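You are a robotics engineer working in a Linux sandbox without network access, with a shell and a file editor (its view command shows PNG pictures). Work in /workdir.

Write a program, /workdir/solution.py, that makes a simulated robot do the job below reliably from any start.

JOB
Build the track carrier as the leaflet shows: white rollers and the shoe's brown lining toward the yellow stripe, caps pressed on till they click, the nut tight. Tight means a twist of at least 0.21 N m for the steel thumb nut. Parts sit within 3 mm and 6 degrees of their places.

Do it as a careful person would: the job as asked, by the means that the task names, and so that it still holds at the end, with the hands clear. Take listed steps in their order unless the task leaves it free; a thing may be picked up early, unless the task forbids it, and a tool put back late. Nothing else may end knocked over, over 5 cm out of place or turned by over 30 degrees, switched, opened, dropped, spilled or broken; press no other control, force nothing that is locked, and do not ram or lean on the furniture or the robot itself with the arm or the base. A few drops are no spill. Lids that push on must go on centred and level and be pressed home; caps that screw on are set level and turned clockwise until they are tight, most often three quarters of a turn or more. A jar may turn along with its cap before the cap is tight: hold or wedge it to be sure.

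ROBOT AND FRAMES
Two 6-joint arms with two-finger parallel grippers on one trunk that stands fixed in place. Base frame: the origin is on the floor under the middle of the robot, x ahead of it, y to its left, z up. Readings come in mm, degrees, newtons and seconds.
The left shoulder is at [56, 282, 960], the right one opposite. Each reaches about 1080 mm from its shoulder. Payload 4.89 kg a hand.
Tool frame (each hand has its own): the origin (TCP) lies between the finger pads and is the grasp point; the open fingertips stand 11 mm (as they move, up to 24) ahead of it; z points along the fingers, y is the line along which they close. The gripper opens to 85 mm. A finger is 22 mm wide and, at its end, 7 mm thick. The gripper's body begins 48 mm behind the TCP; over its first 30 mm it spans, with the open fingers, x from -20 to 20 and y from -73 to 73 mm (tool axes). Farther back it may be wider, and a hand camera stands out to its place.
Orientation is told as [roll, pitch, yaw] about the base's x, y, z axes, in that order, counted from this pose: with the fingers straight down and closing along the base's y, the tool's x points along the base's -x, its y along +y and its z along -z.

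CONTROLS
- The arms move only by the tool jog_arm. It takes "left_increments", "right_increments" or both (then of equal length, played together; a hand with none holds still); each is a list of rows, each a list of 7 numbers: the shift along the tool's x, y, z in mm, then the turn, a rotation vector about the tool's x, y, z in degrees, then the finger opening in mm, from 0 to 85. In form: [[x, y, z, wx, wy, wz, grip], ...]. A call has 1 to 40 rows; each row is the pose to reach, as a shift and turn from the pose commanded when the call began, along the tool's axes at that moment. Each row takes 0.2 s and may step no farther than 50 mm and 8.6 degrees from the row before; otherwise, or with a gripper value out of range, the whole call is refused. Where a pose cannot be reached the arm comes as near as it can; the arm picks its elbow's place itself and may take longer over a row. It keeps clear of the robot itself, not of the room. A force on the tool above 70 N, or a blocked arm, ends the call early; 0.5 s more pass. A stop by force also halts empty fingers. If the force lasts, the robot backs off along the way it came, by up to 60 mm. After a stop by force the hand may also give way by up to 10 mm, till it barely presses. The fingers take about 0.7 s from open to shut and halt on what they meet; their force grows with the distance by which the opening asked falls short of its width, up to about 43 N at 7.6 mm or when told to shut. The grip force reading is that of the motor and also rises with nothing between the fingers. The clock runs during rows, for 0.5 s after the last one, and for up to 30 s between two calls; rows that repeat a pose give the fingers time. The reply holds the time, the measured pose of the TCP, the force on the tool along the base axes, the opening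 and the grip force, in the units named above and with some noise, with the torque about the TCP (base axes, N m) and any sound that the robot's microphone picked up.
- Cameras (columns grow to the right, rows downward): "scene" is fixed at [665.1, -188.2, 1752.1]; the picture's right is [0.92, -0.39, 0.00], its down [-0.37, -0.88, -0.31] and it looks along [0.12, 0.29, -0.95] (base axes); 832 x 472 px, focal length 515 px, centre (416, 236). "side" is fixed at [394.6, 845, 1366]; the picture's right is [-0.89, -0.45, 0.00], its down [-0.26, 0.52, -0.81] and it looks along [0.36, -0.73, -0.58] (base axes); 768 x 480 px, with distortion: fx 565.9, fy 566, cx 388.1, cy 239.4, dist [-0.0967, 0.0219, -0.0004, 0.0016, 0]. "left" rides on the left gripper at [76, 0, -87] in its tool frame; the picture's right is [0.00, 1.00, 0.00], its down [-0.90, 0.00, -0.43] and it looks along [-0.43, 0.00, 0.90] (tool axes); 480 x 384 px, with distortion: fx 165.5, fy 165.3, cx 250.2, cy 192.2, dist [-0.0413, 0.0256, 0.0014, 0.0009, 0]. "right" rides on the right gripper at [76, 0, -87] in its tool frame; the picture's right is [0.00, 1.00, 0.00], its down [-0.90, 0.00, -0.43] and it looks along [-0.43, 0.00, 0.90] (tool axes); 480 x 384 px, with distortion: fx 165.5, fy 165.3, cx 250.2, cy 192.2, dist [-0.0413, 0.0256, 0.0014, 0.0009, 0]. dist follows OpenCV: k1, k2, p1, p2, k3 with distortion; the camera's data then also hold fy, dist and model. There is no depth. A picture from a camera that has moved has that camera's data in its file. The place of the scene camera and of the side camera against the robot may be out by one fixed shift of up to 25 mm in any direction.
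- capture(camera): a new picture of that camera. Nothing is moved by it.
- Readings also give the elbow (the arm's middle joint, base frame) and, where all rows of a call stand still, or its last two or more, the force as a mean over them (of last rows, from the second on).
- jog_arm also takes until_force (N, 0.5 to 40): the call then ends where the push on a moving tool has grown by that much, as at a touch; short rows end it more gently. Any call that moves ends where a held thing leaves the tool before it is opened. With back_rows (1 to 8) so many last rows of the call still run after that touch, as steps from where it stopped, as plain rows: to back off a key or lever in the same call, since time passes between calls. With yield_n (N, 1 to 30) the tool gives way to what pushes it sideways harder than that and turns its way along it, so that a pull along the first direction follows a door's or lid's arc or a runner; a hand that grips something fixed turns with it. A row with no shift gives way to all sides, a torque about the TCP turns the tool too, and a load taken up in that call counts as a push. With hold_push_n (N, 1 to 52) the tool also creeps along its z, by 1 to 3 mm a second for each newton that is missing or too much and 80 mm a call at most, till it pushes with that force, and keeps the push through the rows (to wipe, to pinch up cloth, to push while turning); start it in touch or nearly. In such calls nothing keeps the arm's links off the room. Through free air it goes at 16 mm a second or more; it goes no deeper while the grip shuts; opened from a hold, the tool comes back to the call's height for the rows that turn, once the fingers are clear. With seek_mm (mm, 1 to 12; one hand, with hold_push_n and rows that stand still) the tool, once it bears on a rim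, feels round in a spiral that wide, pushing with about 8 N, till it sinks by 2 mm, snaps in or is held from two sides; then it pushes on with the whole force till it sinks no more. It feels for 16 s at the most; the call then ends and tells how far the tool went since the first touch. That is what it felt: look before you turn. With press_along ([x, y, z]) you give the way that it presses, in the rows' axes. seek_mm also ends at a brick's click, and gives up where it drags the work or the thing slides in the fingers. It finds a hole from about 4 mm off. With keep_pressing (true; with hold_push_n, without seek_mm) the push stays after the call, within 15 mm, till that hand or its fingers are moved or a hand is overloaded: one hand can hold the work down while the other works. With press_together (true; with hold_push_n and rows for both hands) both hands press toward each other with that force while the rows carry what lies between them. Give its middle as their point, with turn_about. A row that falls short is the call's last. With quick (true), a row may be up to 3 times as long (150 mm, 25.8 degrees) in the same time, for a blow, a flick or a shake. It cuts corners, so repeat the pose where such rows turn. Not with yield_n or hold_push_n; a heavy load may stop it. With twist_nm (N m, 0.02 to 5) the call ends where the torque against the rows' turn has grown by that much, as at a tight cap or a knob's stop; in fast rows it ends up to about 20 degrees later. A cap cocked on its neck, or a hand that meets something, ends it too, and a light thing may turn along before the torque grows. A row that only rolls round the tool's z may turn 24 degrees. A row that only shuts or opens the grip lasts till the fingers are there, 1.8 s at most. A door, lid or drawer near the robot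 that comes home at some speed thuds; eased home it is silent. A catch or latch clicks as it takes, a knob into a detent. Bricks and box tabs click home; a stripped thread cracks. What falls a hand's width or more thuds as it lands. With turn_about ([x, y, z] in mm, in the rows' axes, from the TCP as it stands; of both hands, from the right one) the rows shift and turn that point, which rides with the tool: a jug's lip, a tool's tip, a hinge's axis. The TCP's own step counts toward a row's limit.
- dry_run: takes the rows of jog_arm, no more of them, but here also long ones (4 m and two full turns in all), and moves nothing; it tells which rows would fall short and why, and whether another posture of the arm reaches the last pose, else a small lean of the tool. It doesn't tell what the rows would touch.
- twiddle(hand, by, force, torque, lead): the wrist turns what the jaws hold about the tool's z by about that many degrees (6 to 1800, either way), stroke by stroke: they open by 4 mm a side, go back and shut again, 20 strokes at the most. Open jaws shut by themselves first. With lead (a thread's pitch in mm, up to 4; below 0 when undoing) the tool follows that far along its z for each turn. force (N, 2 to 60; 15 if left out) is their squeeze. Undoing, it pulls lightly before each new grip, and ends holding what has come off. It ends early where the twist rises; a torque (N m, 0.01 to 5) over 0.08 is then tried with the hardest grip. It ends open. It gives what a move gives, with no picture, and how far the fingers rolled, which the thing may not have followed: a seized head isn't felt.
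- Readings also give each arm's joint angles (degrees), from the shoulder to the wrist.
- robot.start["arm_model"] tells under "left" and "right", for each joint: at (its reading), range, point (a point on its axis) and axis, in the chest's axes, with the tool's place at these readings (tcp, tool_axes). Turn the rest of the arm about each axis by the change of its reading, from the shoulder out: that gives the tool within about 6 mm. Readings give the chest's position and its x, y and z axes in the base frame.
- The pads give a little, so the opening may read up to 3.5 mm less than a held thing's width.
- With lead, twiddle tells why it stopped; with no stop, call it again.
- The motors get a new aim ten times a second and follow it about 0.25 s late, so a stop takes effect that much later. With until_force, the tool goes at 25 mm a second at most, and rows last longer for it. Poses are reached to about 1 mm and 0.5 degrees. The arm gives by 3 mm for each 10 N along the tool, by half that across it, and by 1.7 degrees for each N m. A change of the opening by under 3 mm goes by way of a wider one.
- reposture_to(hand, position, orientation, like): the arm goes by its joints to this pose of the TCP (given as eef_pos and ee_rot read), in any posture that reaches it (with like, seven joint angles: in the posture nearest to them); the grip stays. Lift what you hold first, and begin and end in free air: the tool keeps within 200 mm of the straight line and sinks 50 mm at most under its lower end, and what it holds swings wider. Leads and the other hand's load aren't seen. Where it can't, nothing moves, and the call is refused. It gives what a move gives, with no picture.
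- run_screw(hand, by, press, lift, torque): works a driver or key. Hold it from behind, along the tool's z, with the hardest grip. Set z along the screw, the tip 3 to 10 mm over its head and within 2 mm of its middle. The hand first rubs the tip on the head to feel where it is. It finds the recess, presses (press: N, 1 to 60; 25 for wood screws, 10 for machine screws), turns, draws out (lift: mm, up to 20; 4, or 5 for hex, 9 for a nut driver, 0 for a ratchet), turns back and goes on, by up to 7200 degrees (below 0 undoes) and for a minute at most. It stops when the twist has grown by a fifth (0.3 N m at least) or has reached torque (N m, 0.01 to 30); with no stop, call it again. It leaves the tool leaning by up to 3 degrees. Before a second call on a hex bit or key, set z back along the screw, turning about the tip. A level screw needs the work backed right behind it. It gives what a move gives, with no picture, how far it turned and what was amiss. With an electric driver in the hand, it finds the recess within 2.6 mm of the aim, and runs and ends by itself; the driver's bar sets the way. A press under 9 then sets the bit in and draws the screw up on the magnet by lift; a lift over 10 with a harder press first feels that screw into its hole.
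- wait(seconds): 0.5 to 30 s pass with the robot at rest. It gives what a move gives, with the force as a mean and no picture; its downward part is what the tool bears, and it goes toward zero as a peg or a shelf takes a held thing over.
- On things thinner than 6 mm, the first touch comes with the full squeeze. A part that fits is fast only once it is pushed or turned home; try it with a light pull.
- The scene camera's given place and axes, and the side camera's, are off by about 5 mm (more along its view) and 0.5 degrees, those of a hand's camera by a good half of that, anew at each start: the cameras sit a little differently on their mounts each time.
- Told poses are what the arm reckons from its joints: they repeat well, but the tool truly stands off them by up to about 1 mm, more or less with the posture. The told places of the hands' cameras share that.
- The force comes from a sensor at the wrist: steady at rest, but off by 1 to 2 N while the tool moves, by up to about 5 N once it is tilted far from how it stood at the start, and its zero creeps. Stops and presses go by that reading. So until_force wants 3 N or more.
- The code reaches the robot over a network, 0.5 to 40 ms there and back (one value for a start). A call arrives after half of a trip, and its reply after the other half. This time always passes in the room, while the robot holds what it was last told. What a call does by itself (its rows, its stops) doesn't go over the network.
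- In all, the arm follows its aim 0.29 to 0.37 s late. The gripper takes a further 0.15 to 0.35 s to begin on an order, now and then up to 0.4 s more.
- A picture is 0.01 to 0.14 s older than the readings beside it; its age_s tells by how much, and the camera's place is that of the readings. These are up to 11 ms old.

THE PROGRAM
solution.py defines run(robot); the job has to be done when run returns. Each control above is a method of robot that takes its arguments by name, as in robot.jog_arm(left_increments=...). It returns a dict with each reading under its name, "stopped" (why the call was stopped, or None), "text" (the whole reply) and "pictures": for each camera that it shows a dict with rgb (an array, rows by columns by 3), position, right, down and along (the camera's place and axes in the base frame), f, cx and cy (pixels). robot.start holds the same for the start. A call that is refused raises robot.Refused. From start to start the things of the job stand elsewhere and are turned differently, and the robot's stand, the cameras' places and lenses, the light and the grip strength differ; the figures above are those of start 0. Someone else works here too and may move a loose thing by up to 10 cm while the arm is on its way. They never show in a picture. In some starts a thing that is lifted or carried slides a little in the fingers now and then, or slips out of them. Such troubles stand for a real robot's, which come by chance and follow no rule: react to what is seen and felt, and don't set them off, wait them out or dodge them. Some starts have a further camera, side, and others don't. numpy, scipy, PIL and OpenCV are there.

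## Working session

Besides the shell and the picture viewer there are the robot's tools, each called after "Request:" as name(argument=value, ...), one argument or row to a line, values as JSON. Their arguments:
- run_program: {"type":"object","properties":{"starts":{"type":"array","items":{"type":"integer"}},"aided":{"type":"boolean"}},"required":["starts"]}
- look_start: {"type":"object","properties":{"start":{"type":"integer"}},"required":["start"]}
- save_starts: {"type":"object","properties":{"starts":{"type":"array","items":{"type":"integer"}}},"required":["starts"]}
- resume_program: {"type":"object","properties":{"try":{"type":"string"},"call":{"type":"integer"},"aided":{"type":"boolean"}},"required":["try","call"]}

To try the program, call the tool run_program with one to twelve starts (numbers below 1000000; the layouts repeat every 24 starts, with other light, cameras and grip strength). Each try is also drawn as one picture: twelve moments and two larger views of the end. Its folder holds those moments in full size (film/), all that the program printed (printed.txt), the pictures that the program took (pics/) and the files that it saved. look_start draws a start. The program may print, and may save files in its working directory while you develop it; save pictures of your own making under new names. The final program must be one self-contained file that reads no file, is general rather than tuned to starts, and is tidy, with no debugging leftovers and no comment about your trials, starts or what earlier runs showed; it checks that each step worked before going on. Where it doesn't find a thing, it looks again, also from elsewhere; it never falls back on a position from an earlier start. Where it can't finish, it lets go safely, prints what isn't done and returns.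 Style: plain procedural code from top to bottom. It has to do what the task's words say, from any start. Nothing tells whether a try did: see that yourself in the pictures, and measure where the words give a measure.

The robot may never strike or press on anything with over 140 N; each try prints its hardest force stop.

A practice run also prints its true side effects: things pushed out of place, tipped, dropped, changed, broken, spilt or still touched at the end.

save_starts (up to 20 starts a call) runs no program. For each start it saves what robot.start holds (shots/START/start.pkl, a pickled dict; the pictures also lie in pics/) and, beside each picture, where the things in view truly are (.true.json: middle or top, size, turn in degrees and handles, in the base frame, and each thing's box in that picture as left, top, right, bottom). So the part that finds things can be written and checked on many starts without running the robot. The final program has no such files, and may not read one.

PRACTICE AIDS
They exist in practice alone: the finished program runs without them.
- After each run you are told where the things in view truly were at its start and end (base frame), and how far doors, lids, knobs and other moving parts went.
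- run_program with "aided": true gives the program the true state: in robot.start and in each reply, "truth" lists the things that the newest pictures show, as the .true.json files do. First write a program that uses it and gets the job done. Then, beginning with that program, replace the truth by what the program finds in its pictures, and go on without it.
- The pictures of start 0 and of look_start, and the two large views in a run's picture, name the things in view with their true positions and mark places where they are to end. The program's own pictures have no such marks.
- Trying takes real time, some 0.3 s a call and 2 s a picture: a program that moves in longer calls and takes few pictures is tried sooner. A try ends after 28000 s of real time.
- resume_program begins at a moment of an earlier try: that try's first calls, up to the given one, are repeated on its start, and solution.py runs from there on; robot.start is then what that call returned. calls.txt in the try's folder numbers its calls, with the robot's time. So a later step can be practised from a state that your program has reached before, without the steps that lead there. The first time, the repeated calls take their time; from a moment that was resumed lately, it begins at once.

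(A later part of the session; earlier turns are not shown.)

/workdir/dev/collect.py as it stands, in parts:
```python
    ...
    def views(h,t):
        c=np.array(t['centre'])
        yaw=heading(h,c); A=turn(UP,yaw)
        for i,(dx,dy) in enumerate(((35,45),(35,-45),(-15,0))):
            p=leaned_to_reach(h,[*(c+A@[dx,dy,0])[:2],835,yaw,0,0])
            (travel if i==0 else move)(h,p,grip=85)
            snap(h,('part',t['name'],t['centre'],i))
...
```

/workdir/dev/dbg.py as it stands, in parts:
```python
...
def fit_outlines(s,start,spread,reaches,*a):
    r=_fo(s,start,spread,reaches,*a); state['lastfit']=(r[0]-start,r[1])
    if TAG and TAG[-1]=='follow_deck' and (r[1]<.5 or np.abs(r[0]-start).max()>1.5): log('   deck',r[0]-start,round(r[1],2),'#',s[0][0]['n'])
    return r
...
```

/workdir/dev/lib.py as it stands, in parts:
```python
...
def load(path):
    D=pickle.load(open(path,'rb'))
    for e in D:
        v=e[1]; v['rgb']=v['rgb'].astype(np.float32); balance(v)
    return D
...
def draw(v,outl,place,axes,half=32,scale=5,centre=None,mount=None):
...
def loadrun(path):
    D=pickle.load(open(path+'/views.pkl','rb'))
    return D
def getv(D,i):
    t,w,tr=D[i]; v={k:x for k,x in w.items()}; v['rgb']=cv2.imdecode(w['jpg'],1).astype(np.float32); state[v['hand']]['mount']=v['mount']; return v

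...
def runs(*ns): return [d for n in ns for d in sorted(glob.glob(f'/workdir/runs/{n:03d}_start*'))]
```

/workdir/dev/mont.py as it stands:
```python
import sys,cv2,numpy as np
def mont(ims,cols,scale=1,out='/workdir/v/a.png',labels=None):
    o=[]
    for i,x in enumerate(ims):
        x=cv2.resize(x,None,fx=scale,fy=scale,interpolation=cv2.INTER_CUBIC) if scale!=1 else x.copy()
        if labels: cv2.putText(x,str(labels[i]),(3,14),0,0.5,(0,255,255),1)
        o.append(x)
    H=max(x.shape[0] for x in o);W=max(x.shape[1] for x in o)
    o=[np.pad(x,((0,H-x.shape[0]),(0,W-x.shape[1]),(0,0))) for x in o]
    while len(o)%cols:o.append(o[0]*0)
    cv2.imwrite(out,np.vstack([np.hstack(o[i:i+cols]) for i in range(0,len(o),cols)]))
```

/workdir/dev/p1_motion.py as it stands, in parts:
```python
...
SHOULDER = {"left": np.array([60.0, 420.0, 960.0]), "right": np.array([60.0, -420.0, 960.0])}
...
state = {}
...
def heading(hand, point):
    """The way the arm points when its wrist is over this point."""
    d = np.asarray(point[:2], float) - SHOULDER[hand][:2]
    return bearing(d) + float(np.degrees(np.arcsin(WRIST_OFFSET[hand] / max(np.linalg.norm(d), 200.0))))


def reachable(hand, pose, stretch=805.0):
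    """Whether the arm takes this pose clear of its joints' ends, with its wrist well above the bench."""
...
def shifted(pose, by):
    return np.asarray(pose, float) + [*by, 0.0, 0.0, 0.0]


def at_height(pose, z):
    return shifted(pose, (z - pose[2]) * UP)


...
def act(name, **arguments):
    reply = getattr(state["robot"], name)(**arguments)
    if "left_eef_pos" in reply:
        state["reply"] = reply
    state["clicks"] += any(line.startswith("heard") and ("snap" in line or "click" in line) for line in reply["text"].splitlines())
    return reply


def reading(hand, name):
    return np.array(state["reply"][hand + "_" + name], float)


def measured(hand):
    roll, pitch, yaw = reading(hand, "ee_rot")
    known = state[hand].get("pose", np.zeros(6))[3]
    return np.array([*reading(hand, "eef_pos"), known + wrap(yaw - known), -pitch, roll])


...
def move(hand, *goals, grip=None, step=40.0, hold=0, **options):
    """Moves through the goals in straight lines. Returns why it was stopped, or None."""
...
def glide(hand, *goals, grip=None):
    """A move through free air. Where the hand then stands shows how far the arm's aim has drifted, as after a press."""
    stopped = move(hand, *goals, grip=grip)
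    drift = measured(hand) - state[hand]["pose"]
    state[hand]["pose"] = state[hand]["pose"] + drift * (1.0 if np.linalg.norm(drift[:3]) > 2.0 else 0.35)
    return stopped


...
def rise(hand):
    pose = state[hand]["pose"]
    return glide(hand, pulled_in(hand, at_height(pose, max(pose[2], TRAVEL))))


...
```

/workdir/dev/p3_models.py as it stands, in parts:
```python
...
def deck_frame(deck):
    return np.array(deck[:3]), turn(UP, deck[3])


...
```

View /workdir/runs/015_start1/film.png

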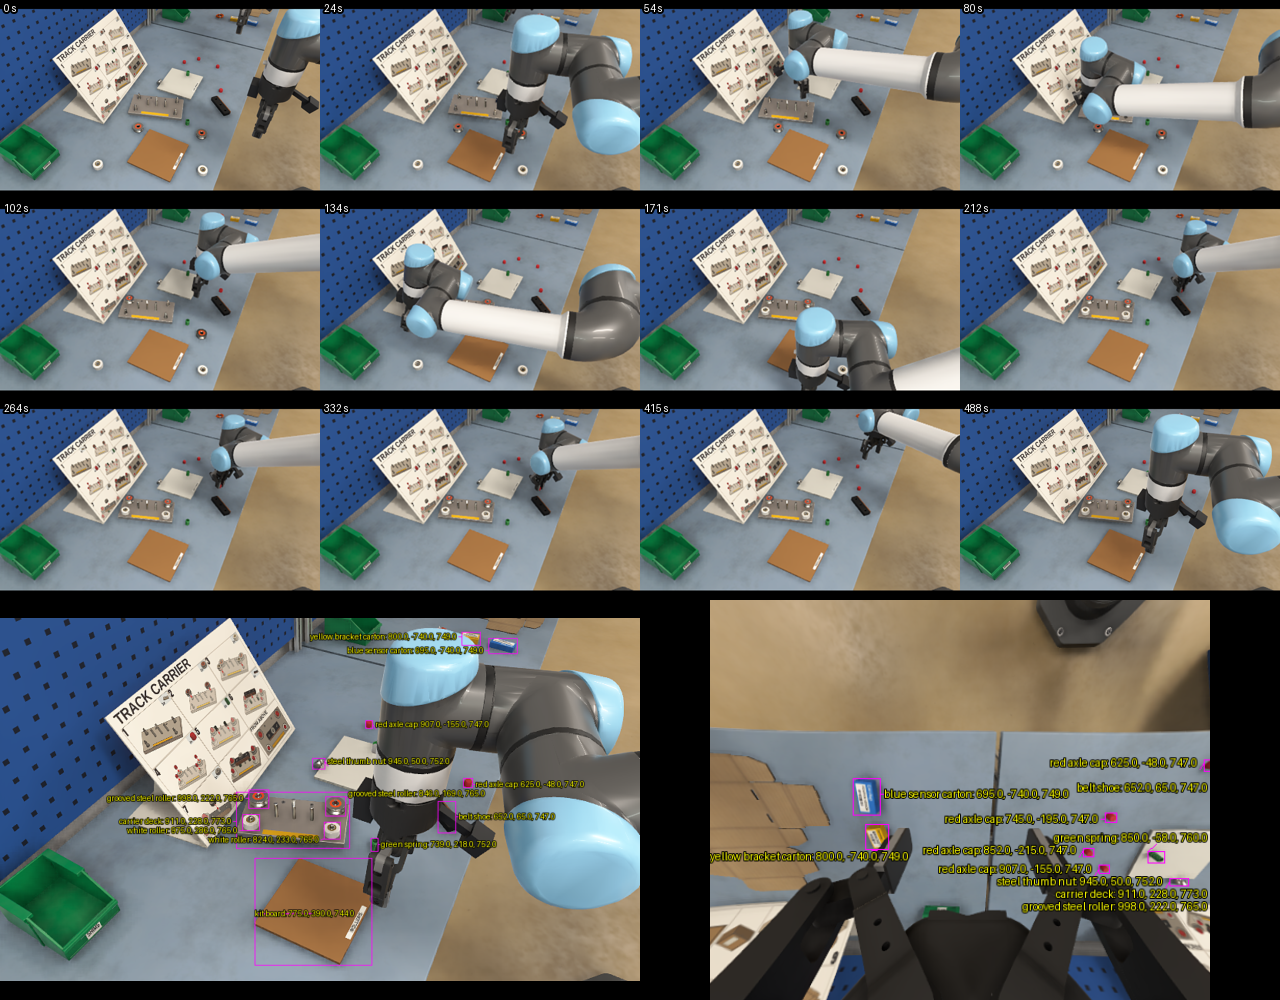

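```bash
cd /workdir/dev; cat > q.py <<'E'
import pickle,sys,numpy as np
np.set_printoptions(precision=2,suppress=True,linewidth=200)
for d in sys.argv[1:]:
    C=pickle.load(open(f'/workdir/runs/{d}/calls.pkl','rb'))
    print('==',d); n=0
    for c in C:
        if 'tighten_nut' in c['tag']:
            print(round(c['t'],1),c['tag'][-2:],'meas',c['meas'],'op',c['op'],'F',c['F'],'T',c['T'],c['r'] and c['r'][:20])
            n+=1
            if n>17: break
E
python q.py 015_start4 015_start19 015_start0; grep -n "twiddle" -A3 ../runs/015_start4/calls.txt | cut -c1-200 | head -30; grep -h "twist " ../runs/015*/log.txt ../runs/01[1-4]*/log.txt | grep -v "the twist" | cut -c1-120
```

```text
== 015_start4
580.5 ['reach_down', 'glide'] meas [768.7  99.1 849.  -14.6  -0.   -0.1] op 39.2 F [-1.  -0.3  0.7] T [ 0.03 -0.13  0.02] None
582.3 ['tighten_nut', 'reach_down'] meas [768.7  99.1 823.7 -14.6  -0.   -0.1] op 39.2 F [-0.6 -0.9  0.6] T [ 0.13 -0.08  0.03] None
584.0 ['make_fast', 'tighten_nut'] meas [768.7  99.2 823.6 -14.6  -0.    0. ] op 27.7 F [-0.8 -0.8  0.5] T [ 0.13 -0.1   0.02] None
650.3 ['make_fast', 'tighten_nut'] meas [ 768.4   99.6  822.6 -164.7    0.4    0.6] op 41.7 F [-0.4 -0.9 -0.5] T [ 0.12 -0.04  0.03] None
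713.6 ['make_fast', 'tighten_nut'] meas [ 768.2   99.   823.2 -164.8    0.5   -0.2] op 41.7 F [-0.3 -1.1  0.2] T [ 0.17 -0.03  0.02] None
777.0 ['tighten_nut', 'twist_borne'] meas [ 767.9   98.6  821.5 -264.8    0.3    0. ] op 27.2 F [-1.7 -0.8  1.3] T [ 0.12 -0.15  0.04] None
778.6 ['twist_borne', 'press'] meas [ 767.8   98.6  821.4 -264.7    0.3   -0.1] op 27.2 F [-3.4 -0.1 10.2] T [ 0.19 -0.07  0.08] None
779.6 ['twist_borne', 'press'] meas [ 768.2   98.6  821.  -267.5    0.3   -0.1] op 27.7 F [-3.4 -0.4  9. ] T [ 0.15 -0.1   0.2 ] None
780.6 ['twist_borne', 'press'] meas [ 768.2   98.3  820.5 -270.4    0.3   -0.2] op 27.7 F [-3.6  0.2  9.3] T [ 0.06 -0.09  0.18] None
781.6 ['twist_borne', 'press'] meas [ 767.7   98.4  819.5 -273.5    0.3   -0.2] op 28.0 F [-3.   0.4  8.9] T [ 0.04 -0.01  0.17] None
782.6 ['twist_borne', 'press'] meas [ 768.1   98.2  818.8 -276.6    0.3   -0.3] op 28.0 F [-3.8  0.2 10.1] T [ 0.08 -0.09  0.13] None
783.6 ['twist_borne', 'press'] meas [ 768.    98.2  818.3 -279.9    0.3    0.2] op 28.0 F [-2.  -0.2  7.9] T [ 0.08 -0.02  0.09] None
784.6 ['twist_borne', 'press'] meas [ 768.    98.3  817.3 -282.8    0.2    0. ] op 28.0 F [-3.1  0.   8.5] T [ 0.15 -0.04  0.08] None
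785.6 ['twist_borne', 'press'] meas [ 767.8   98.3  816.5 -286.1    0.3   -0.1] op 27.7 F [-4.3  0.4 10.2] T [ 0.12 -0.09 -0.02] None
786.6 ['twist_borne', 'press'] meas [ 767.8   98.3  815.8 -288.9    0.3   -0.1] op 27.2 F [-3.   0.2  7.8] T [ 0.11 -0.03  0.  ] None
788.4 ['make_fast', 'tighten_nut'] meas [ 767.8   98.3  815.8 -288.9    0.3   -0.1] op 39.2 F [-0.6 -0.7  0.3] T [ 0.09 -0.09  0.02] None
789.2 ['tighten_nut', 'glide'] meas [ 767.8   98.5  845.9 -288.9    0.3   -0.1] op 39.2 F [-0.5 -0.8 -0.3] T [ 0.11 -0.07  0.02] None
794.3 ['reach_down', 'glide'] meas [ 763.2   98.9  850.4 -199.2    0.1    0.4] op 38.9 F [-0.8 -0.7 -0.1] T [ 0.1  -0.13  0.02] out of reach
== 015_start19
1055.0 ['reach_down', 'glide'] meas [891.1  80.3 849.4 -13.7  -0.3   0.2] op 39.7 F [ 0.2 -0.1 -0.6] T [ 0.02  0.05 -0.04] None
1056.8 ['tighten_nut', 'reach_down'] meas [891.2  80.2 823.3 -13.7  -0.3   0.1] op 39.7 F [ 1.7 -0.8 -1.3] T [ 0.15  0.26 -0.02] None
1058.1 ['make_fast', 'tighten_nut'] meas [891.1  79.9 823.6 -13.7  -0.3   0.1] op 27.5 F [ 0.5 -2.1 -0.7] T [ 0.08  0.12 -0.04] None
1124.4 ['make_fast', 'tighten_nut'] meas [ 889.8   81.   823.7 -163.9   -0.6    0.4] op 41.3 F [ 1.  -0.9 -0.7] T [ 0.13  0.17 -0.02] None
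1188.2 ['make_fast', 'tighten_nut'] meas [ 890.5   80.3  823.  -164.1   -0.     0.3] op 41.3 F [ 0.8 -0.3 -1.5] T [ 0.05  0.16 -0.05] None
1226.5 ['tighten_nut', 'twist_borne'] meas [889.4  80.3 822.5   4.7   0.6  -0.2] op 26.9 F [ 1.1 -1.4 -1. ] T [-0.03  0.17 -0.05] None
1228.1 ['twist_borne', 'press'] meas [889.4  80.3 822.5   4.6   0.8  -0.2] op 26.9 F [-1.1 -0.4  9.4] T [ 0.17  0.21 -0.08] None
1229.2 ['twist_borne', 'press'] meas [889.5  80.3 822.    2.    1.   -0.2] op 27.2 F [-1.2  0.3  9.1] T [0.08 0.11 0.18] None
1230.3 ['twist_borne', 'press'] meas [889.9  80.3 821.5  -1.2   0.6  -0.3] op 27.5 F [-2.1  0.5  9.2] T [0.07 0.12 0.18] None
1231.3 ['twist_borne', 'press'] meas [889.9  80.4 820.8  -4.    0.9  -0.3] op 27.5 F [-1.5 -0.2 10.6] T [0.14 0.09 0.15] None
1232.4 ['twist_borne', 'press'] meas [890.   80.3 820.1  -7.    1.   -0.3] op 28.2 F [-0.5 -0.1  8.3] T [0.11 0.08 0.14] None
1233.5 ['twist_borne', 'press'] meas [890.4  80.4 819.6 -10.4   0.7  -0.4] op 28.2 F [-1.1  0.4  8.5] T [0.07 0.11 0.13] None
1234.5 ['twist_borne', 'press'] meas [890.2  80.4 819.1 -13.3   1.   -0.2] op 28.2 F [0.9 1.2 8.7] T [0.11 0.1  0.1 ] None
1235.6 ['twist_borne', 'press'] meas [890.1  80.3 818.5 -16.4   0.7  -0.3] op 28.2 F [-1.2  0.1  8.6] T [0.13 0.09 0.03] None
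1236.7 ['twist_borne', 'press'] meas [889.9  80.3 818.  -19.4   1.   -0.1] op 27.5 F [1.  1.5 9.6] T [0.12 0.11 0.01] None
1238.6 ['make_fast', 'tighten_nut'] meas [889.9  80.3 818.  -19.4   1.   -0.1] op 38.7 F [ 0.5 -0.6 -0.6] T [ 0.11  0.07 -0.03] None
1239.5 ['tighten_nut', 'glide'] meas [889.5  80.4 844.1 -19.4   0.6  -0.3] op 38.7 F [ 0.9 -0.6 -0.4] T [ 0.11  0.14 -0.07] None
1244.4 ['reach_down', 'glide'] meas [891.8  81.3 848.8 -13.7   0.1   0. ] op 39.7 F [ 0.  -0.8 -0.5] T [ 0.1   0.   -0.02] None
== 015_start0
496.1 ['reach_down', 'glide'] meas [923.8 196.8 849.5  -5.9   0.1  -0.1] op 39.2 F [-0.3  0.1  0.6] T [-0.04 -0.05  0.01] None
498.0 ['tighten_nut', 'reach_down'] meas [923.9 197.  823.3  -5.9   0.1  -0.1] op 39.2 F [-0.6  0.3  1.2] T [-0.06 -0.1   0.  ] None
499.9 ['make_fast', 'tighten_nut'] meas [924.  196.7 823.1  -5.9  -0.4   0. ] op 27.2 F [-0.9 -2.7  0.9] T [-0.01  0.03 -0.01] None
566.3 ['make_fast', 'tighten_nut'] meas [ 920.6  197.7  823.8 -156.5   -0.5    0.1] op 40.8 F [-0.2  0.2 -0.3] T [-0.04 -0.04 -0.02] None
632.5 ['make_fast', 'tighten_nut'] meas [ 921.7  197.5  824.1 -156.6   -0.4    0.3] op 41.2 F [-0.1  0.2  0.7] T [-0.05  0.   -0.03] None
670.3 ['tighten_nut', 'twist_borne'] meas [921.2 197.7 824.4  21.7   0.8  -0.2] op 26.8 F [-0.8  0.4  0.9] T [ 0.   -0.14  0.  ] None
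672.0 ['twist_borne', 'press'] meas [921.2 197.7 824.4  21.7   0.8  -0.3] op 27.2 F [-2.5  1.   9.6] T [-0.07 -0.03  0.01] None
673.1 ['twist_borne', 'press'] meas [921.2 197.8 824.3  19.1   1.   -0.4] op 27.2 F [-2.   0.6  9.2] T [-0.03  0.01  0.31] None
674.2 ['twist_borne', 'press'] meas [921.3 197.8 824.3  16.4   0.9  -0.3] op 27.2 F [-2.6  0.7  8.7] T [-0.09 -0.07  0.36] None
675.2 ['twist_borne', 'press'] meas [921.3 197.8 824.2  13.4   1.   -0.4] op 27.2 F [-2.1  0.8  9.5] T [ 0.01 -0.03  0.34] None
676.3 ['twist_borne', 'press'] meas [921.3 197.9 824.2  10.3   1.1  -0.4] op 27.2 F [-1.9  0.8  8.6] T [-0.06 -0.04  0.4 ] None
678.6 ['make_fast', 'tighten_nut'] meas [921.3 197.8 824.2  10.3   1.1  -0.4] op 39.2 F [-0.3  0.7  0.6] T [-0.13 -0.05  0.  ] None
679.5 ['tighten_nut', 'glide'] meas [921.4 197.8 844.2   9.8   0.7  -0.1] op 39.2 F [-0.3  0.   0.3] T [-0.02 -0.04  0.  ] None
374:374 649.5 s twiddle
375-375 650.3 s jog_arm
376:376 712.8 s twiddle
377-377 713.6 s jog_arm
378:378 775.6 s twiddle
379-379 777.0 s jog_arm
380-380 778.6 s jog_arm
381-381 779.6 s jog_arm
  676    twist 0.37 [0.0, 0.01, 0.31, 0.36, 0.34, 0.4]
 1237    twist 0.08 [-0.05, -0.08, 0.18, 0.18, 0.15, 0.14, 0.13, 0.1, 0.03, 0.01]
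 1273    twist 0.07 [-0.05, -0.08, 0.18, 0.18, 0.15, 0.14, 0.13, 0.1, 0.03, 0.01, -0.01, 0.0, 0.23, 0.17, 0.14, 0.12, 0.
 1310    twist 0.08 [-0.05, -0.08, 0.18, 0.18, 0.15, 0.14, 0.13, 0.1, 0.03, 0.01, -0.01, 0.0, 0.23, 0.17, 0.14, 0.12, 0.
 1346    twist 0.07 [-0.05, -0.08, 0.18, 0.18, 0.15, 0.14, 0.13, 0.1, 0.03, 0.01, -0.01, 0.0, 0.23, 0.17, 0.14, 0.12, 0.
  668    twist 0.35 [0.0, -0.02, 0.28, 0.33, 0.32, 0.34]
  749    twist 0.36 [-0.01, -0.03, 0.32, 0.31, 0.35, 0.38]
  787    twist -0.02 [0.04, 0.08, 0.2, 0.18, 0.17, 0.13, 0.09, 0.08, -0.02, 0.0]
  792    twist 0.33 [-0.01, -0.01, 0.28, 0.4, 0.33, 0.31]
  824    twist 0.34 [0.0, 0.0, 0.28, 0.32, 0.37, 0.33]
  738    twist [0.07, 0.3, 0.28, 0.26, 0.31]
```

```bash
cd /workdir/dev; python - <<'E'
import pickle
D=pickle.load(open('/workdir/runs/015_start4/views.pkl','rb'))
for i in (104,105):
    for t in D[i][2]:
        if t['name'] in('steel thumb nut','carrier deck'): print(i,t)
E
sed -n 370,392p ../runs/015_start4/calls.txt; grep -n twiddle ../runs/015_start19/calls.txt
cat > x5.py <<'E'

def log(*a):
    with open('log.txt','a') as f: print(f"{state['reply']['clock']:5.0f}",*a,file=f)
def truth():
    r=act('capture',camera='left'); t=r['truth']; t=t['things'] if isinstance(t,dict) else t
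    log('TRUE',[(x['name'][:6],x.get('turn'),x['centre']) for x in t if x['name'] in('steel thumb nut','carrier deck')])
def show(tag,r=None):
    log(tag,measured('left')[2:4],'op',reading('left','opening'),'gf',reading('left','gripper_force'),'F',reading('left','ft_force'),'T',reading('left','wrist_torque'),r)
def run(robot):
    np.set_printoptions(precision=2,suppress=True,linewidth=200)
    state.update(robot=robot,reply=robot.start,clicks=0)
    state['left']={'grip':float(reading('left','opening'))}; state['left']['pose']=measured('left')
    show('start'); log(robot.start['text'][-400:]); truth()
    home=state['left']['pose'].copy(); home[3]=heading('left',home); home[2]=823.
    for push,deg,n in ((0,3,4),(0,8,2),(4,3,4),(4,8,2),(10,8,2),(0,16,1),(0,-1,0)):
        move('left',grip=39.); glide('left',at_height(state['left']['pose'],835)); glide('left',at_height(home,835)); glide('left',home); 
        log('== push',push,'deg',deg); show('zero')
        move('left',grip=0.); show('grip')
        k=dict(hold_push_n=float(push)) if push else {}
        if push: move('left',hold=4,**k); show('push')
        for _ in range(n):
            r=move('left',state['left']['pose']-[0,0,0,deg,0,0],**k); show(' turn',r)
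        if deg<0:
            for tw in (.25,.3,.35):
                r=move('left',*[state['left']['pose']-[0,0,0,3*i,0,0] for i in range(1,7)],twist_nm=tw); show(f' twist {tw}',r)
                move('left',grip=39.); glide('left',home); move('left',grip=0.)
        move('left',grip=39.); glide('left',at_height(state['left']['pose'],850)); truth()
E
cat p1_motion.py x5.py > ../solution.py
```

```text
104 {'name': 'carrier deck', 'centre': [768.0, 99.0, 773.0], 'size': [215.0, 110.0, 65.0], 'yaw': -83.0, 'tilt': 0, 'foot_top_z': [740.0, 805.0]}
104 {'name': 'steel thumb nut', 'centre': [768.0, 99.0, 806.0], 'size': [28.0, 28.0, 14.0], 'yaw': -36.0, 'tilt': 0, 'foot_top_z': [799.0, 813.0]}
105 {'name': 'carrier deck', 'centre': [768.0, 99.0, 773.0], 'size': [215.0, 110.0, 65.0], 'yaw': -83.0, 'tilt': 0, 'foot_top_z': [740.0, 805.0]}
105 {'name': 'steel thumb nut', 'centre': [768.0, 99.0, 799.0], 'size': [28.0, 28.0, 14.0], 'yaw': -68.0, 'tilt': 0, 'foot_top_z': [792.0, 806.0]}
370 578.6 s capture
371 580.5 s jog_arm
372 582.3 s jog_arm
373 584.0 s jog_arm
374 649.5 s twiddle
375 650.3 s jog_arm
376 712.8 s twiddle
377 713.6 s jog_arm
378 775.6 s twiddle
379 777.0 s jog_arm
380 778.6 s jog_arm
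381 779.6 s jog_arm
382 780.6 s jog_arm
383 781.6 s jog_arm
384 782.6 s jog_arm
385 783.6 s jog_arm
386 784.6 s jog_arm
387 785.6 s jog_arm
388 786.6 s jog_arm
389 788.4 s jog_arm
390 789.2 s jog_arm
391 792.5 s jog_arm
392 792.5 s capture
695:695 1123.5 s twiddle
697:697 1187.3 s twiddle
699:699 1224.5 s twiddle
717:717 1260.8 s twiddle
735:735 1297.4 s twiddle
753:753 1333.5 s twiddle
```

Request:
resume_program(
  try="015_start4",
  call=378,
  aided=true,
)

```text
start 4: the program ran to its end; ended at 861 s after 87 calls; force stops 0; side effects: none; picture: runs/016_start4/film.png
truly, at the start (base frame, mm): carrier deck middle [767.0, 99.0, 773.0], turned -83.0 degrees; grooved steel roller middle [652.0, 185.0, 748.0], turned -118.0 degrees; grooved steel roller middle [912.0, 191.0, 748.0], turned -29.0 degrees; white roller middle [732.0, 408.0, 756.0], turned -47.0 degrees; white roller middle [912.0, 463.0, 748.0], turned 23.0 degrees; green spring middle [665.0, -312.0, 752.0], turned 51.0 degrees; green spring middle [891.0, -37.0, 752.0], turned 89.0 degrees; belt shoe middle [625.0, 7.0, 747.0], turned 153.0 degrees; red axle cap middle [865.0, -131.0, 748.0], turned 90.0 degrees; red axle cap middle [666.0, -67.0, 747.0], turned 180.0 degrees; red axle cap middle [850.0, -77.0, 755.0], turned 51.0 degrees; red axle cap middle [907.0, -118.0, 747.0], turned 66.0 degrees; steel thumb nut middle [920.0, -207.0, 747.0], turned -67.0 degrees; kit board middle [748.0, 336.0, 744.0], turned -71.0 degrees; kit board middle [772.0, -154.0, 744.0], turned -89.0 degrees
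truly, at the end (base frame, mm): carrier deck middle [768.0, 98.0, 773.0], turned -83.0 degrees; grooved steel roller middle [811.0, 23.0, 765.0], turned -115.0 degrees; grooved steel roller middle [792.0, 182.0, 765.0], turned -7.0 degrees; white roller middle [744.0, 15.0, 765.0], turned -79.0 degrees; white roller middle [725.0, 174.0, 765.0], turned 14.0 degrees; green spring middle [764.0, 134.0, 766.0], turned 141.0 degrees; green spring middle [772.0, 63.0, 766.0], turned 56.0 degrees; belt shoe middle [766.0, 98.0, 785.0], turned -83.0 degrees; red axle cap middle [811.0, 23.0, 781.0], turned 120.0 degrees; red axle cap middle [743.0, 15.0, 781.0], turned -171.0 degrees; red axle cap middle [792.0, 182.0, 781.0], turned 71.0 degrees; red axle cap middle [725.0, 174.0, 781.0], turned 80.0 degrees; steel thumb nut middle [768.0, 98.0, 799.0], turned -70.0 degrees; kit board middle [748.0, 336.0, 744.0], turned -71.0 degrees; kit board middle [772.0, -154.0, 744.0], turned -89.0 degrees; leaflet middle [1108.0, -8.0, 873.0], turned -106.0 degrees
```

```bash
cd /workdir/runs/016_start4; sed 's/TRUE.*deck/TRUE/' log.txt | cut -c1-200
```

```text
  776 start [821.7  95.2] op 41.7 gf 0.0 F [-0.8 -1.   0.3] T [ 0.13 -0.11  0.02] None
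  776  [-0.22, 0.83, 0.09]
right_wrist_torque: [-0.09, 0.0, -0.03]
right_opening: 84.8
right_gripper_force: 0.1
right_joint angles: [-23.7, 11.8, 0.0, 99.5, 111.3, 90.0, -23.6]
right_elbow: [142.0, -448.1, 1376.1]
chest position: [-0.0, 0.1, 959.9]
chest axes: [[1.0, 0.0, 0.0], [0.0, 1.0, 0.0], [0.0, 0.0, 1.0]]
fingers rolled: 436.0
strokes: 7
stopped: the twist at the wrist rose to the torque asked for
  776 TRUE [('carrie', None, [768.0, 99.0, 773.0]), ('steel ', None, [768.0, 99.0, 799.0])]
  783 == push 0 deg 3
  783 zero [823.  -14.4] op 39.5 gf 0.1 F [-0.8 -0.5  0.8] T [ 0.07 -0.1   0.02] None
  784 grip [823.1 -14.4] op 27.7 gf 20.2 F [-0.8 -0.7  1.2] T [ 0.01 -0.04  0.03] None
  784  turn [823.1 -17.3] op 27.7 gf 20.5 F [-0.4 -1.   0.5] T [ 0.09 -0.09  0.08] None
  785  turn [823.1 -20.5] op 27.2 gf 20.6 F [-0.7 -0.4  1.1] T [ 0.07 -0.11  0.09] None
  786  turn [823.1 -23.2] op 27.2 gf 21.3 F [-0.7 -1.   0.7] T [ 0.16 -0.11  0.19] None
  787  turn [823.1 -25.9] op 27.2 gf 20.8 F [-0.8 -0.6  0.1] T [ 0.09 -0.13  0.29] None
  789 TRUE [('carrie', None, [768.0, 99.0, 773.0]), ('steel ', None, [768.0, 99.0, 799.0])]
  792 == push 0 deg 8
  792 zero [823.4 -14.7] op 39.5 gf 0.0 F [-0.3 -0.7  0.4] T [ 0.1  -0.04  0.03] None
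  794 grip [823.5 -14.7] op 27.7 gf 20.6 F [ 0.  -0.2  0.5] T [ 0.22 -0.07  0.02] None
  794  turn [823.2 -22.3] op 27.2 gf 21.0 F [-0.4  0.7  2.8] T [ 0.   -0.06  0.14] None
  795  turn [823.1 -29.9] op 27.7 gf 20.8 F [-1.   0.2  0.9] T [ 0.22 -0.22  0.2 ] None
  798 TRUE [('carrie', None, [768.0, 99.0, 773.0]), ('steel ', None, [768.0, 99.0, 799.0])]
  801 == push 4 deg 3
  801 zero [822.5 -14.7] op 38.9 gf 0.0 F [-0.9 -0.8  0.5] T [ 0.13 -0.13  0.03] None
  802 grip [822.6 -14.2] op 27.7 gf 20.7 F [-0.1 -2.   0.2] T [ 0.16 -0.07  0.05] None
  804 push [822.6 -14.2] op 27.7 gf 21.5 F [-0.3 -0.5  3.3] T [ 0.18 -0.05  0.  ] None
  805  turn [822.4 -17.3] op 27.7 gf 20.2 F [-1.  -1.   3.1] T [ 0.14 -0.16  0.09] None
  806  turn [822.2 -20.5] op 27.2 gf 21.1 F [-1.5 -0.7  4.2] T [ 0.13 -0.17  0.05] None
  806  turn [822.  -23.1] op 27.2 gf 20.9 F [-1.1 -0.7  3.3] T [ 0.09 -0.17  0.17] None
  807  turn [821.6 -26. ] op 27.2 gf 20.8 F [-0.3 -0.4  3. ] T [ 0.04 -0.04  0.24] None
  809 TRUE [('carrie', None, [768.0, 99.0, 773.0]), ('steel ', None, [768.0, 99.0, 799.0])]
  813 == push 4 deg 8
  813 zero [822.1 -14.3] op 39.5 gf 0.0 F [-0.6 -0.7  0.2] T [ 0.09 -0.08  0.03] None
  814 grip [822.1 -14.3] op 27.7 gf 20.8 F [-1.  -1.4  0.7] T [ 0.08 -0.16  0.03] None
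  816 push [822.1 -14.3] op 27.7 gf 20.6 F [-1.2  0.   3.1] T [-0.01 -0.06  0.01] None
  816  turn [821.6 -22.2] op 27.2 gf 20.5 F [-1.6 -0.6  3.5] T [ 0.1  -0.16  0.12] None
  817  turn [821.4 -30.1] op 27.7 gf 20.6 F [-0.8 -0.6  3.1] T [ 0.08 -0.11  0.26] None
  819 TRUE [('carrie', None, [768.0, 99.0, 773.0]), ('steel ', None, [768.0, 99.0, 799.0])]
  822 == push 10 deg 8
  822 zero [823.  -14.7] op 38.9 gf 0.0 F [-0.9 -0.8  0.1] T [ 0.11 -0.13  0.04] None
  824 grip [823.1 -14.7] op 27.7 gf 20.8 F [-0.7  0.2  1.2] T [ 0.03 -0.1   0.02] None
  825 push [823.1 -14.7] op 27.7 gf 20.6 F [-3.6  1.1 10.5] T [ 0.1 -0.1  0. ] None
  826  turn [821.4 -22.4] op 27.2 gf 20.3 F [-1.3 -0.1  6. ] T [ 0.09 -0.08  0.1 ] None
  827  turn [820.4 -29.9] op 27.7 gf 20.7 F [-2.8  0.3  7.3] T [ 0.1  -0.1   0.22] None
  829 TRUE [('carrie', None, [768.0, 98.0, 773.0]), ('steel ', None, [768.0, 98.0, 799.0])]
  833 == push 0 deg 16
  833 zero [822.6 -14.7] op 38.9 gf 0.0 F [-1.1 -0.5  1.1] T [ 0.06 -0.14  0.03] None
  834 grip [822.7 -14.2] op 28.0 gf 20.6 F [-0.9 -0.7  0.9] T [-0.07 -0.09  0.03] None
  835  turn [822.7 -29.9] op 27.7 gf 21.1 F [-0.7 -0.8  0.4] T [ 0.1  -0.1   0.28] None
  837 TRUE [('carrie', None, [768.0, 98.0, 773.0]), ('steel ', None, [768.0, 98.0, 799.0])]
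  841 == push 0 deg -1
  841 zero [822.8 -14.4] op 38.9 gf 0.0 F [-1.6 -1.   0.4] T [ 0.14 -0.23  0.03] None
  842 grip [822.8 -14.4] op 28.0 gf 20.7 F [-1.1 -1.   0.5] T [ 0.13 -0.2   0.02] None
  844  twist 0.25 [822.8 -26.4] op 27.2 gf 20.7 F [-1.2 -0.9  0.4] T [ 0.14 -0.16  0.01] stopped in row 6 (left hand): the torque grew by the amount asked; the commanded pose is now the measured one
  849  twist 0.3 [823.  -28.6] op 27.7 gf 21.1 F [-1.  -0.8  0.1] T [ 0.12 -0.13  0.  ] stopped in row 6 (left hand): the torque grew by the amount asked; the commanded pose is now the measured one
  855  twist 0.35 [823.1 -31.8] op 27.7 gf 20.8 F [-1.  -0.4  1.3] T [ 0.06 -0.16  0.22] None
  861 TRUE [('carrie', None, [768.0, 98.0, 773.0]), ('steel ', None, [768.0, 98.0, 799.0])]
```

```bash
cd /workdir/dev; python - <<'E'
s=open('x5.py').read()
i=s.index("    for push,deg,n in")
s=s[:i]+'''    for push,tw,off in ((0,.3,0),(2,.3,0),(2,.3,10),(2,.3,20),(1,.3,5),(0,.3,10),(0,.3,20),(4,.25,0),(2,.25,7)):
        h=home-[0,0,0,off,0,0]
        move('left',grip=39.); glide('left',h); move('left',grip=0.)
        k=dict(hold_push_n=float(push)) if push else {}
        r=move('left',*[h-[0,0,0,3*i,0,0] for i in range(1,11)],twist_nm=tw,**k); show(f'push {push} twist {tw} off {off}',r)
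    move('left',grip=39.); glide('left',home); move('left',grip=0.)
    show('drag',move('left',shifted(home,[44,0,0]),step=4.,until_force=20.))
    move('left',grip=39.); rise('left')
'''
open('x5.py','w').write(s)
E
cat p1_motion.py x5.py > ../solution.py
```

```text
(no output)
```

Request:
resume_program(
  try="015_start4",
  call=378,
  aided=true,
)

```text
start 4: the program ran to its end; ended at 845 s after 43 calls; force stops 0; side effects: none; picture: runs/017_start4/film.png
truly, at the start (base frame, mm): carrier deck middle [767.0, 99.0, 773.0], turned -83.0 degrees; grooved steel roller middle [652.0, 185.0, 748.0], turned -118.0 degrees; grooved steel roller middle [912.0, 191.0, 748.0], turned -29.0 degrees; white roller middle [732.0, 408.0, 756.0], turned -47.0 degrees; white roller middle [912.0, 463.0, 748.0], turned 23.0 degrees; green spring middle [665.0, -312.0, 752.0], turned 51.0 degrees; green spring middle [891.0, -37.0, 752.0], turned 89.0 degrees; belt shoe middle [625.0, 7.0, 747.0], turned 153.0 degrees; red axle cap middle [865.0, -131.0, 748.0], turned 90.0 degrees; red axle cap middle [666.0, -67.0, 747.0], turned 180.0 degrees; red axle cap middle [850.0, -77.0, 755.0], turned 51.0 degrees; red axle cap middle [907.0, -118.0, 747.0], turned 66.0 degrees; steel thumb nut middle [920.0, -207.0, 747.0], turned -67.0 degrees; kit board middle [748.0, 336.0, 744.0], turned -71.0 degrees; kit board middle [772.0, -154.0, 744.0], turned -89.0 degrees
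truly, at the end (base frame, mm): carrier deck middle [810.0, 99.0, 773.0], turned -80.0 degrees; grooved steel roller middle [857.0, 26.0, 765.0], turned -113.0 degrees; grooved steel roller middle [830.0, 183.0, 765.0], turned -4.0 degrees; white roller middle [790.0, 14.0, 765.0], turned -76.0 degrees; white roller middle [763.0, 172.0, 765.0], turned 17.0 degrees; green spring middle [816.0, 64.0, 766.0], turned 59.0 degrees; belt shoe middle [808.0, 99.0, 785.0], turned -80.0 degrees; red axle cap middle [857.0, 26.0, 781.0], turned 122.0 degrees; red axle cap middle [790.0, 14.0, 781.0], turned -168.0 degrees; red axle cap middle [830.0, 183.0, 781.0], turned 74.0 degrees; red axle cap middle [763.0, 172.0, 781.0], turned 83.0 degrees; steel thumb nut middle [810.0, 99.0, 799.0], turned -68.0 degrees; kit board middle [748.0, 336.0, 744.0], turned -71.0 degrees; kit board middle [772.0, -154.0, 744.0], turned -89.0 degrees; leaflet middle [1108.0, -8.0, 873.0], turned -106.0 degrees; blue sensor carton middle [695.0, -790.0, 749.0], turned -6.0 degrees
```

```bash
cd /workdir/runs/017_start4; tail -11 log.txt | cut -c1-200
```

```text
  776 TRUE [('carrie', None, [768.0, 99.0, 773.0]), ('steel ', None, [768.0, 99.0, 799.0])]
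  784 push 0 twist 0.3 off 0 [822.7 -26.1] op 27.2 gf 20.3 F [-0.6 -1.3  0.2] T [ 0.22 -0.1   0.01] stopped in row 5 (left hand): the torque grew by the amount asked; the commanded pose is now the mea
  791 push 2 twist 0.3 off 0 [821.9 -44.2] op 27.7 gf 20.9 F [-0.9 -0.7  0.2] T [ 0.16 -0.14  0.11] None
  798 push 2 twist 0.3 off 10 [822.1 -53.9] op 27.2 gf 21.0 F [-1.1 -0.2  0. ] T [ 0.12 -0.11  0.2 ] None
  805 push 2 twist 0.3 off 20 [821.5 -64.4] op 28.0 gf 20.4 F [-0.9 -1.2  2.3] T [ 0.13 -0.14  0.22] None
  810 push 1 twist 0.3 off 5 [822.3 -26.8] op 27.2 gf 21.1 F [-1.  -0.8  0.2] T [ 0.12 -0.15  0.  ] stopped in row 4 (left hand): the torque grew by the amount asked; the commanded pose is now the mea
  817 push 0 twist 0.3 off 10 [823.  -54.3] op 27.2 gf 20.8 F [-0.7 -0.5  0.6] T [ 0.05 -0.09  0.15] None
  824 push 0 twist 0.3 off 20 [823. -64.] op 27.7 gf 20.8 F [-0.9 -0.7  0.3] T [ 0.09 -0.16  0.23] None
  831 push 4 twist 0.25 off 0 [822.5 -28.6] op 27.2 gf 20.9 F [-1.1 -0.1  0.4] T [ 0.08 -0.17  0.  ] stopped in row 7 (left hand): the torque grew by the amount asked; the commanded pose is now the me
  836 push 2 twist 0.25 off 7 [822.3 -27.4] op 27.2 gf 21.3 F [-0.6 -0.5  1.1] T [ 0.09 -0.12 -0.02] stopped in row 4 (left hand): the torque grew by the amount asked; the commanded pose is now the me
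  842 drag [822.9 -14.4] op 27.7 gf 20.8 F [-6.1 -0.4  1.4] T [ 0.08 -0.08  0.02] None
```

```bash
cd /workdir/runs/015_start19; awk '($1>=80 && $1<=180) || ($1>=268 && $1<=500) || ($1>=554 && $1<=1055)' log.txt | cut -c1-190
```

```text
   88    deck [ 1.   0.7  0.  -0.2] 0.38 # 25
   88   LINE UP FAILED 13.1
   91    NOT ON PIN inf 0.02 # 26 (740.0, 180)
   93    NOT ON PIN inf 0.05 # 27 (740.0, 180)
   96    NOT ON PIN inf 0.07 # 28 (740.0, 180)
   99    NOT ON PIN inf 0.02 # 29 (740.0, 180)
  132 SURVEY True [889.3  79.  754.2  32. ] gr0.99 sp0.99 ca0.99 wh0.98 ca0.98 wh0.98 ca0.98 sp0.95 ca0.95 sh0.95 gr0.88 nu0.72 nu0.54 nu0.44 nu0.39 wh0.36 nu0.31
  145   seen grooved roller [899.3 -24.2 748. ] tilt 0 m 0.61 sup 1 # 42 r ('T', array([ 1.3, -0.2,  0. ]), 180) 
  145   plan mount l [-49.8  15. ] -> -10 15  off [ 4.5  0.  18.3] h 8.0 cost 6
  166    hand 0.0 op 39.7 # 46 (array([0. , 0.6, 0.5]), 180)
  172    slide True [ 0.1 -0.2  0. ] F [-0.2 -0.6  0.1] op 39.7
  177    onpin 0.4 0.4 # 47 (757.0, 180)
  177 STEP grooved roller (80.0, 34.0)
  268    onpin -0.1 0.14 # 65 (757.0, 0)
  268 STEP cap (-80.0, 34.0)
  280   seen cap [ 996.3 -212.5  747. ] tilt 0 m 0.69 sup 1 # 66 r ('T', array([ 0.3, -0.5,  0. ]), 0) 
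  280   plan MOVE r [-13.5  16. ] -> 21 16 [677.5  47.5 740. ] off [ 5.   0.  20.7] h 7.0 cost 9
  295   LOST ON THE WAY
  325 SURVEY True [889.   79.1 754.2  32.2] sh1.00 ca0.99 ca0.99 sp0.99 ca0.97 sp0.97 ca0.95 sp0.94 nu0.75 nu0.33
  339   seen cap [980.3 -80.9 747. ] tilt 0 m 0.7 sup 1 # 81 r ('T', array([ 0.3, -0.9,  0. ]), 0) 
  339   plan MOVE r [ 6.4 24. ] -> 25 24 [802.5 182.5 740. ] off [ 5.5  0.  21.2] h 7.0 cost 8
  370   seen cap [803.1 182.4 747. ] tilt 0 m 0.63 sup 1 # 84 l ('T', array([ 0.1, -0.6,  0. ]), 0) 
  370   plan mount l [-13.8   0. ] -> -22 0  off [ 0.   0.  19.2] h 7.0 cost 0
  381    deck [ 0.6  0.9  0.  -0.3] 0.46 # 88
  381    hand 0.0 op 16.6 # 88 (array([ 0.2,  0.7, -0.2]), 0)
  387     press 8.0 {} [ 0.1 -0.8  1.2] F [-2.2 -1.5  3.1]
  387    slide True [ 0.1 -0.8  1.2] F [-1.5 -2.2  3.1] op 16.6
  389      ! ['move']  heard: snap
  389     press 16.0 {} [ 0.3 -1.2  0.2] F [-6.8 -0.5 15.7]
  394    onpin -0.8 0.07 # 89 (774.0, 0)
  394 STEP cap (80.0, 34.0)
  401   seen cap [639.8  30.7 747. ] tilt 180 m 0.7 sup 1 # 90 l ('T', array([ 0.8, -0.3,  0. ]), 180) [0.0, 0.3]
  401   plan MOVE l [ 19.2 -56. ] -> -24 32 [680.  80. 740.] off [-5.5  0.  22.7] h 11.4 cost 7
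  428   seen cap [680.   81.8 748.3] tilt 90 m 0.64 sup 1 # 93 l ('T', array([-0. , -0.2, -0.7]), 90) [0.0, 0.04]
  428   plan MOVE r [159.2  32. ] -> 112 -56 [665.  -27.5 740. ] off [ 1.   0.  22.6] h 12.1 cost 20
  471   seen cap [664.9 -27.3 747. ] tilt 0 m 0.63 sup 1 # 96 l ('T', array([ 0.9, -0.3,  0. ]), 0) 
  471   plan mount l [-20.2   5. ] -> -3 5  off [ 0.5  0.  20.1] h 7.0 cost 2
  483    hand 0.0 op 16.6 # 100 (array([-0.3,  0.3,  0.6]), 0)
  488    slide True [-0.4  0.1  3. ] F [ 0.4 -0.2  0.9] op 16.3
  490      ! ['move']  heard: snap
  490     press 16.0 {} [-0.7  0.1  1.6] F [-4.   0.9 16.3]
  495    onpin -1.2 0.1 # 101 (774.0, 0)
  495 STEP cap (-80.0, -34.0)
  554    onpin -1.0 0.18 # 113 (774.0, 0)
  554 STEP spring (-35.0, 0.0)
  568   seen spring [ 941.5 -214.7  747.6] tilt 90 m 0.34 sup 1 # 114 r ('T', array([ 1.5,  0.3, -0.4]), 90) 
  568   REJECTED spring [ 937.5 -215.   748. ] 0.99 # 114
  576   seen spring [ 887.3 -207.7  760. ] tilt 0 m 0.52 sup 2 # 117 r ('T', array([ 1.3, -0.7,  0. ]), 0) 
  576   plan MOVE r [-0.6  0. ] -> 16 0 [670. -30. 740.] off [ 0.   0.  19.4] h 12.0 cost 5
  606   seen spring [669.9 -30.1 752. ] tilt 0 m 0.44 sup 1 # 120 l ('T', array([-0.1, -0.1,  0. ]), 0) 
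  606   plan mount l [-32.2   0. ] -> -9 0  off [ 0.   0.  19.4] h 12.0 cost 0
  618    deck [ 0.6  0.4  0.  -0.1] 0.48 # 124
  618    hand 0.0 op 15.7 # 124 (array([0.3, 0.2, 0.5]), 0)
  624     press 8.0 {} [ 0.  -0.6 34.3] F [-4.1 -0.8  8. ]
  624     BEARS [ 0.  -0.6 34.3]
  628      ! ['move']  the left tool went since the first touch: [-2.4, -0.7, -34.2]
  628     press 8.0 {'seek_mm': 3.0} [-2.4 -1.7 -0.1] F [-0.1 -0.2 -0.5]
  628    slide True [-2.4 -1.7 -0.1] F [-0.1 -0.2 -0.5] op 15.7
  633    onpin -2.6 0.09 # 125 (754.0, 0)
  633 STEP spring (35.0, 0.0)
  641   seen spring [1104.   514.6  752. ] tilt 0 m 0.07 sup 1 # 126 l ('T', array([244. , 453.6, -14. ]), 0) 
  641   REJECTED spring [1117.5  510.   748. ] 0.94 # 126
  675 SURVEY True [891.1  79.7 754.2  31.9] sp0.99 sh0.97 sp0.30 nu0.91 sp0.86 nu0.76 nu0.40 nu0.33
  687   seen spring [ 941.6 -214.9  747.6] tilt 90 m 0.35 sup 1 # 141 r ('T', array([ 1.6,  0.1, -0.4]), 90) 
  687   REJECTED spring [ 940. -215.  748.] 0.99 # 141
  700   REJECTED spring [1120.   572.5  748. ] 0.86 # 144
  710   seen spring [860.   61.1 766.2] tilt 0 m 0.24 sup 1 # 147 l ('T', array([0. , 0.1, 0.2]), 0) 
  710   REJECTED spring [862.5  60.  748. ] 0.3 # 147
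  746 SURVEY True [891.2  79.3 754.2  31.9] sp0.97 sh0.95 sp0.31 nu0.71 wh0.37 nu0.32
  758   seen spring [ 941.5 -215.1  747.6] tilt 90 m 0.35 sup 1 # 162 r ('T', array([ 1.5, -0.1, -0.4]), 90) 
  758   REJECTED spring [ 937.5 -215.   748. ] 0.97 # 162
  773   seen spring [859.9  60.3 766.2] tilt 0 m 0.26 sup 1 # 165 l ('T', array([-0.1, -0.7,  0.2]), 0) 
  773   REJECTED spring [862.5  60.  748. ] 0.31 # 165
  780   seen spring [1102.8  514.6  752. ] tilt 0 m 0.07 sup 1 # 168 l ('T', array([242.8, 453.6, -14. ]), 0) 
  780   REJECTED spring [1102.5  505.   748. ] 0.28 # 168
  813 SURVEY True [890.5  79.3 754.2  32.1] sh1.00 sp0.99 sp0.94 sp0.31 nu0.73 nu0.36 nu0.34 wh0.30
  826   seen spring [ 942.2 -215.6  747.6] tilt 90 m 0.38 sup 1 # 183 r ('T', array([ 2.2, -0.6, -0.4]), 90) 
  826   plan MOVE r [-3.1 24. ] -> 14 24 [675.  -57.5 740. ] off [ 0.   0.  22.6] h 7.6 cost 77
  857   seen spring [674.5 -57.9 747.6] tilt 90 m 0.42 sup 1 # 186 l ('T', array([ 0.5,  0.1, -0.4]), 90) 
  857   plan MOVE l [-170.1  -48. ] -> -30 32 [672.5   2.5 740. ] off [-2.5  0.  24.7] h 13.1 cost 23
  888   seen spring [670.3   3.6 752. ] tilt 0 m 0.47 sup 1 # 189 l ('T', array([ 0.3, -0.4,  0. ]), 180) 
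  888   plan mount l [-17.9   5. ] -> -6 5  off [ 0.   0.  20.3] h 12.0 cost 2
  900    hand 0.0 op 16.0 # 193 (array([0.6, 0.6, 0.1]), 180)
  906    slide True [0.6 0.1 0.1] F [0.9 0.4 0.8] op 16.0
  911    onpin -0.9 0.39 # 194 (754.0, 180)
  911 STEP shoe (0.0, 0.0)
  918   seen shoe [690.2 172.  747. ] tilt 0 m 0.62 sup 2 # 195 l ('T', array([0.2, 2. , 0. ]), 0) 
  918   plan mount l [26.6  0. ] -> 32 0  off [ 0.   2.  25.7] h 7.0 cost 19
  931    hand 0.0 op 32.0 # 199 (array([ 1.2, -1.7, -0.2]), 0)
  936    slide False [0.2 0.2 0.3] F [-0.  -0.6  6.2] op 32.0
  939    hand 0.0 op 32.0 # 200 (array([ 0.6, -1.7,  0.2]), 0)
  944    slide True [ 0.2 -0.2  0. ] F [-0.1 -1.3  0.1] op 32.0
  949    onpin -0.1 0.79 # 201 (778.0, 0)
  949 STEP nut (0.0, 0.0)
  956   seen nut [792.8 -70.8 755. ] tilt 0 m 0.58 sup 2 # 202 l ('T', array([0.8, 0.2, 0. ]), 0) 
  956   plan mount l [-31.1   0. ] -> -20 0  off [ 0.   0.  19.9] h 7.0 cost 0
  965   LINE UP FAILED 0.0
  968    NOT ON PIN inf 0.13 # 206 (748.0, 0)
  970    NOT ON PIN inf 0.2 # 207 (748.0, 0)
  973    deck [-0.7 -1.1  0.   0.3] 0.4 # 208
  973    NOT ON PIN inf 0.06 # 208 (748.0, 0)
  976    NOT ON PIN inf 0.18 # 209 (748.0, 0)
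 1010 SURVEY True [890.8  79.9 754.2  31.9] sp0.87 nu0.84 nu0.75 nu0.34 wh0.31
 1020   REJECTED nut [1125.  550.  748.] 0.84 # 222
 1032   seen nut [794.1 -69.8 755. ] tilt 0 m 0.6 sup 2 # 225 l ('T', array([1.1, 0.2, 0. ]), 0) 
 1032   plan mount l [-31.   0.] -> -20 0  off [ 0.   0.  19.9] h 7.0 cost 0
 1044    deck [ 0.5  0.2  0.  -0.2] 0.4 # 229
 1044    hand 0.0 op 27.2 # 229 (array([0. , 0.1, 0. ]), 0)
 1048    slide True [-0.7 -0.8  6.9] F [-0.7 -0.7 -0.5] op 27.2
 1053    deck [-0.1 -0.1  0.   0. ] 0.5 # 230
 1053    onpin 6.1 0.74 # 230 (799.0, 0)
```

```bash
cd /workdir/dev; cat > q.py <<'E'
from lib import *
for y in (-420,-200,0,200,420,520):
    print(y,[max([x for x in range(800,1300,4) if any(reachable(h,[x,y,z,heading(h,[x,y]),32.,0.]) for h in SHOULDER)]) for z in (765,850)])
for d in runs(15):
    D=loadrun(d); ms=[]
    for i,(t,w,tr) in enumerate(D):
        if ('line_up' in t or 'look_at_deck' in t) or ('put_on' in t):
            v=getv(D,i); dk,m=fit_outlines([(v,deck_outlines,deck_frame)],w['deck'],[5,5,0,3],(5,3,1.5)); ms.append(m)
    print(d[-8:],len(ms),np.percentile(ms,[0,10,50,90]))
D=loadrun('/workdir/runs/015_start19'); ims=[]
for i in (25,229):
    v=getv(D,i); dk,m=fit_outlines([(v,deck_outlines,deck_frame)],v['deck'],[5,5,0,3],(5,3,1.5)); ims.append(draw(v,deck_outlines,*deck_frame(dk),half=(150,105),scale=2))
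mont(ims,2)
E
python q.py
```

```text
-420 [1084, 1084]
-200 [1060, 1060]
0 [992, 992]
200 [1060, 1060]
420 [1084, 1084]
520 [1080, 1080]
5_start0 25 [0.6  0.66 0.69 0.77]
5_start1 8 [0.56 0.63 0.71 0.75]
_start19 37 [0.34 0.41 0.64 0.76]
5_start2 26 [0.04 0.53 0.69 0.75]
_start23 25 [0.57 0.64 0.68 0.76]
5_start4 27 [0.64 0.69 0.78 0.82]
5_start5 25 [0.64 0.68 0.73 0.78]
5_start6 25 [0.63 0.67 0.7  0.75]
```

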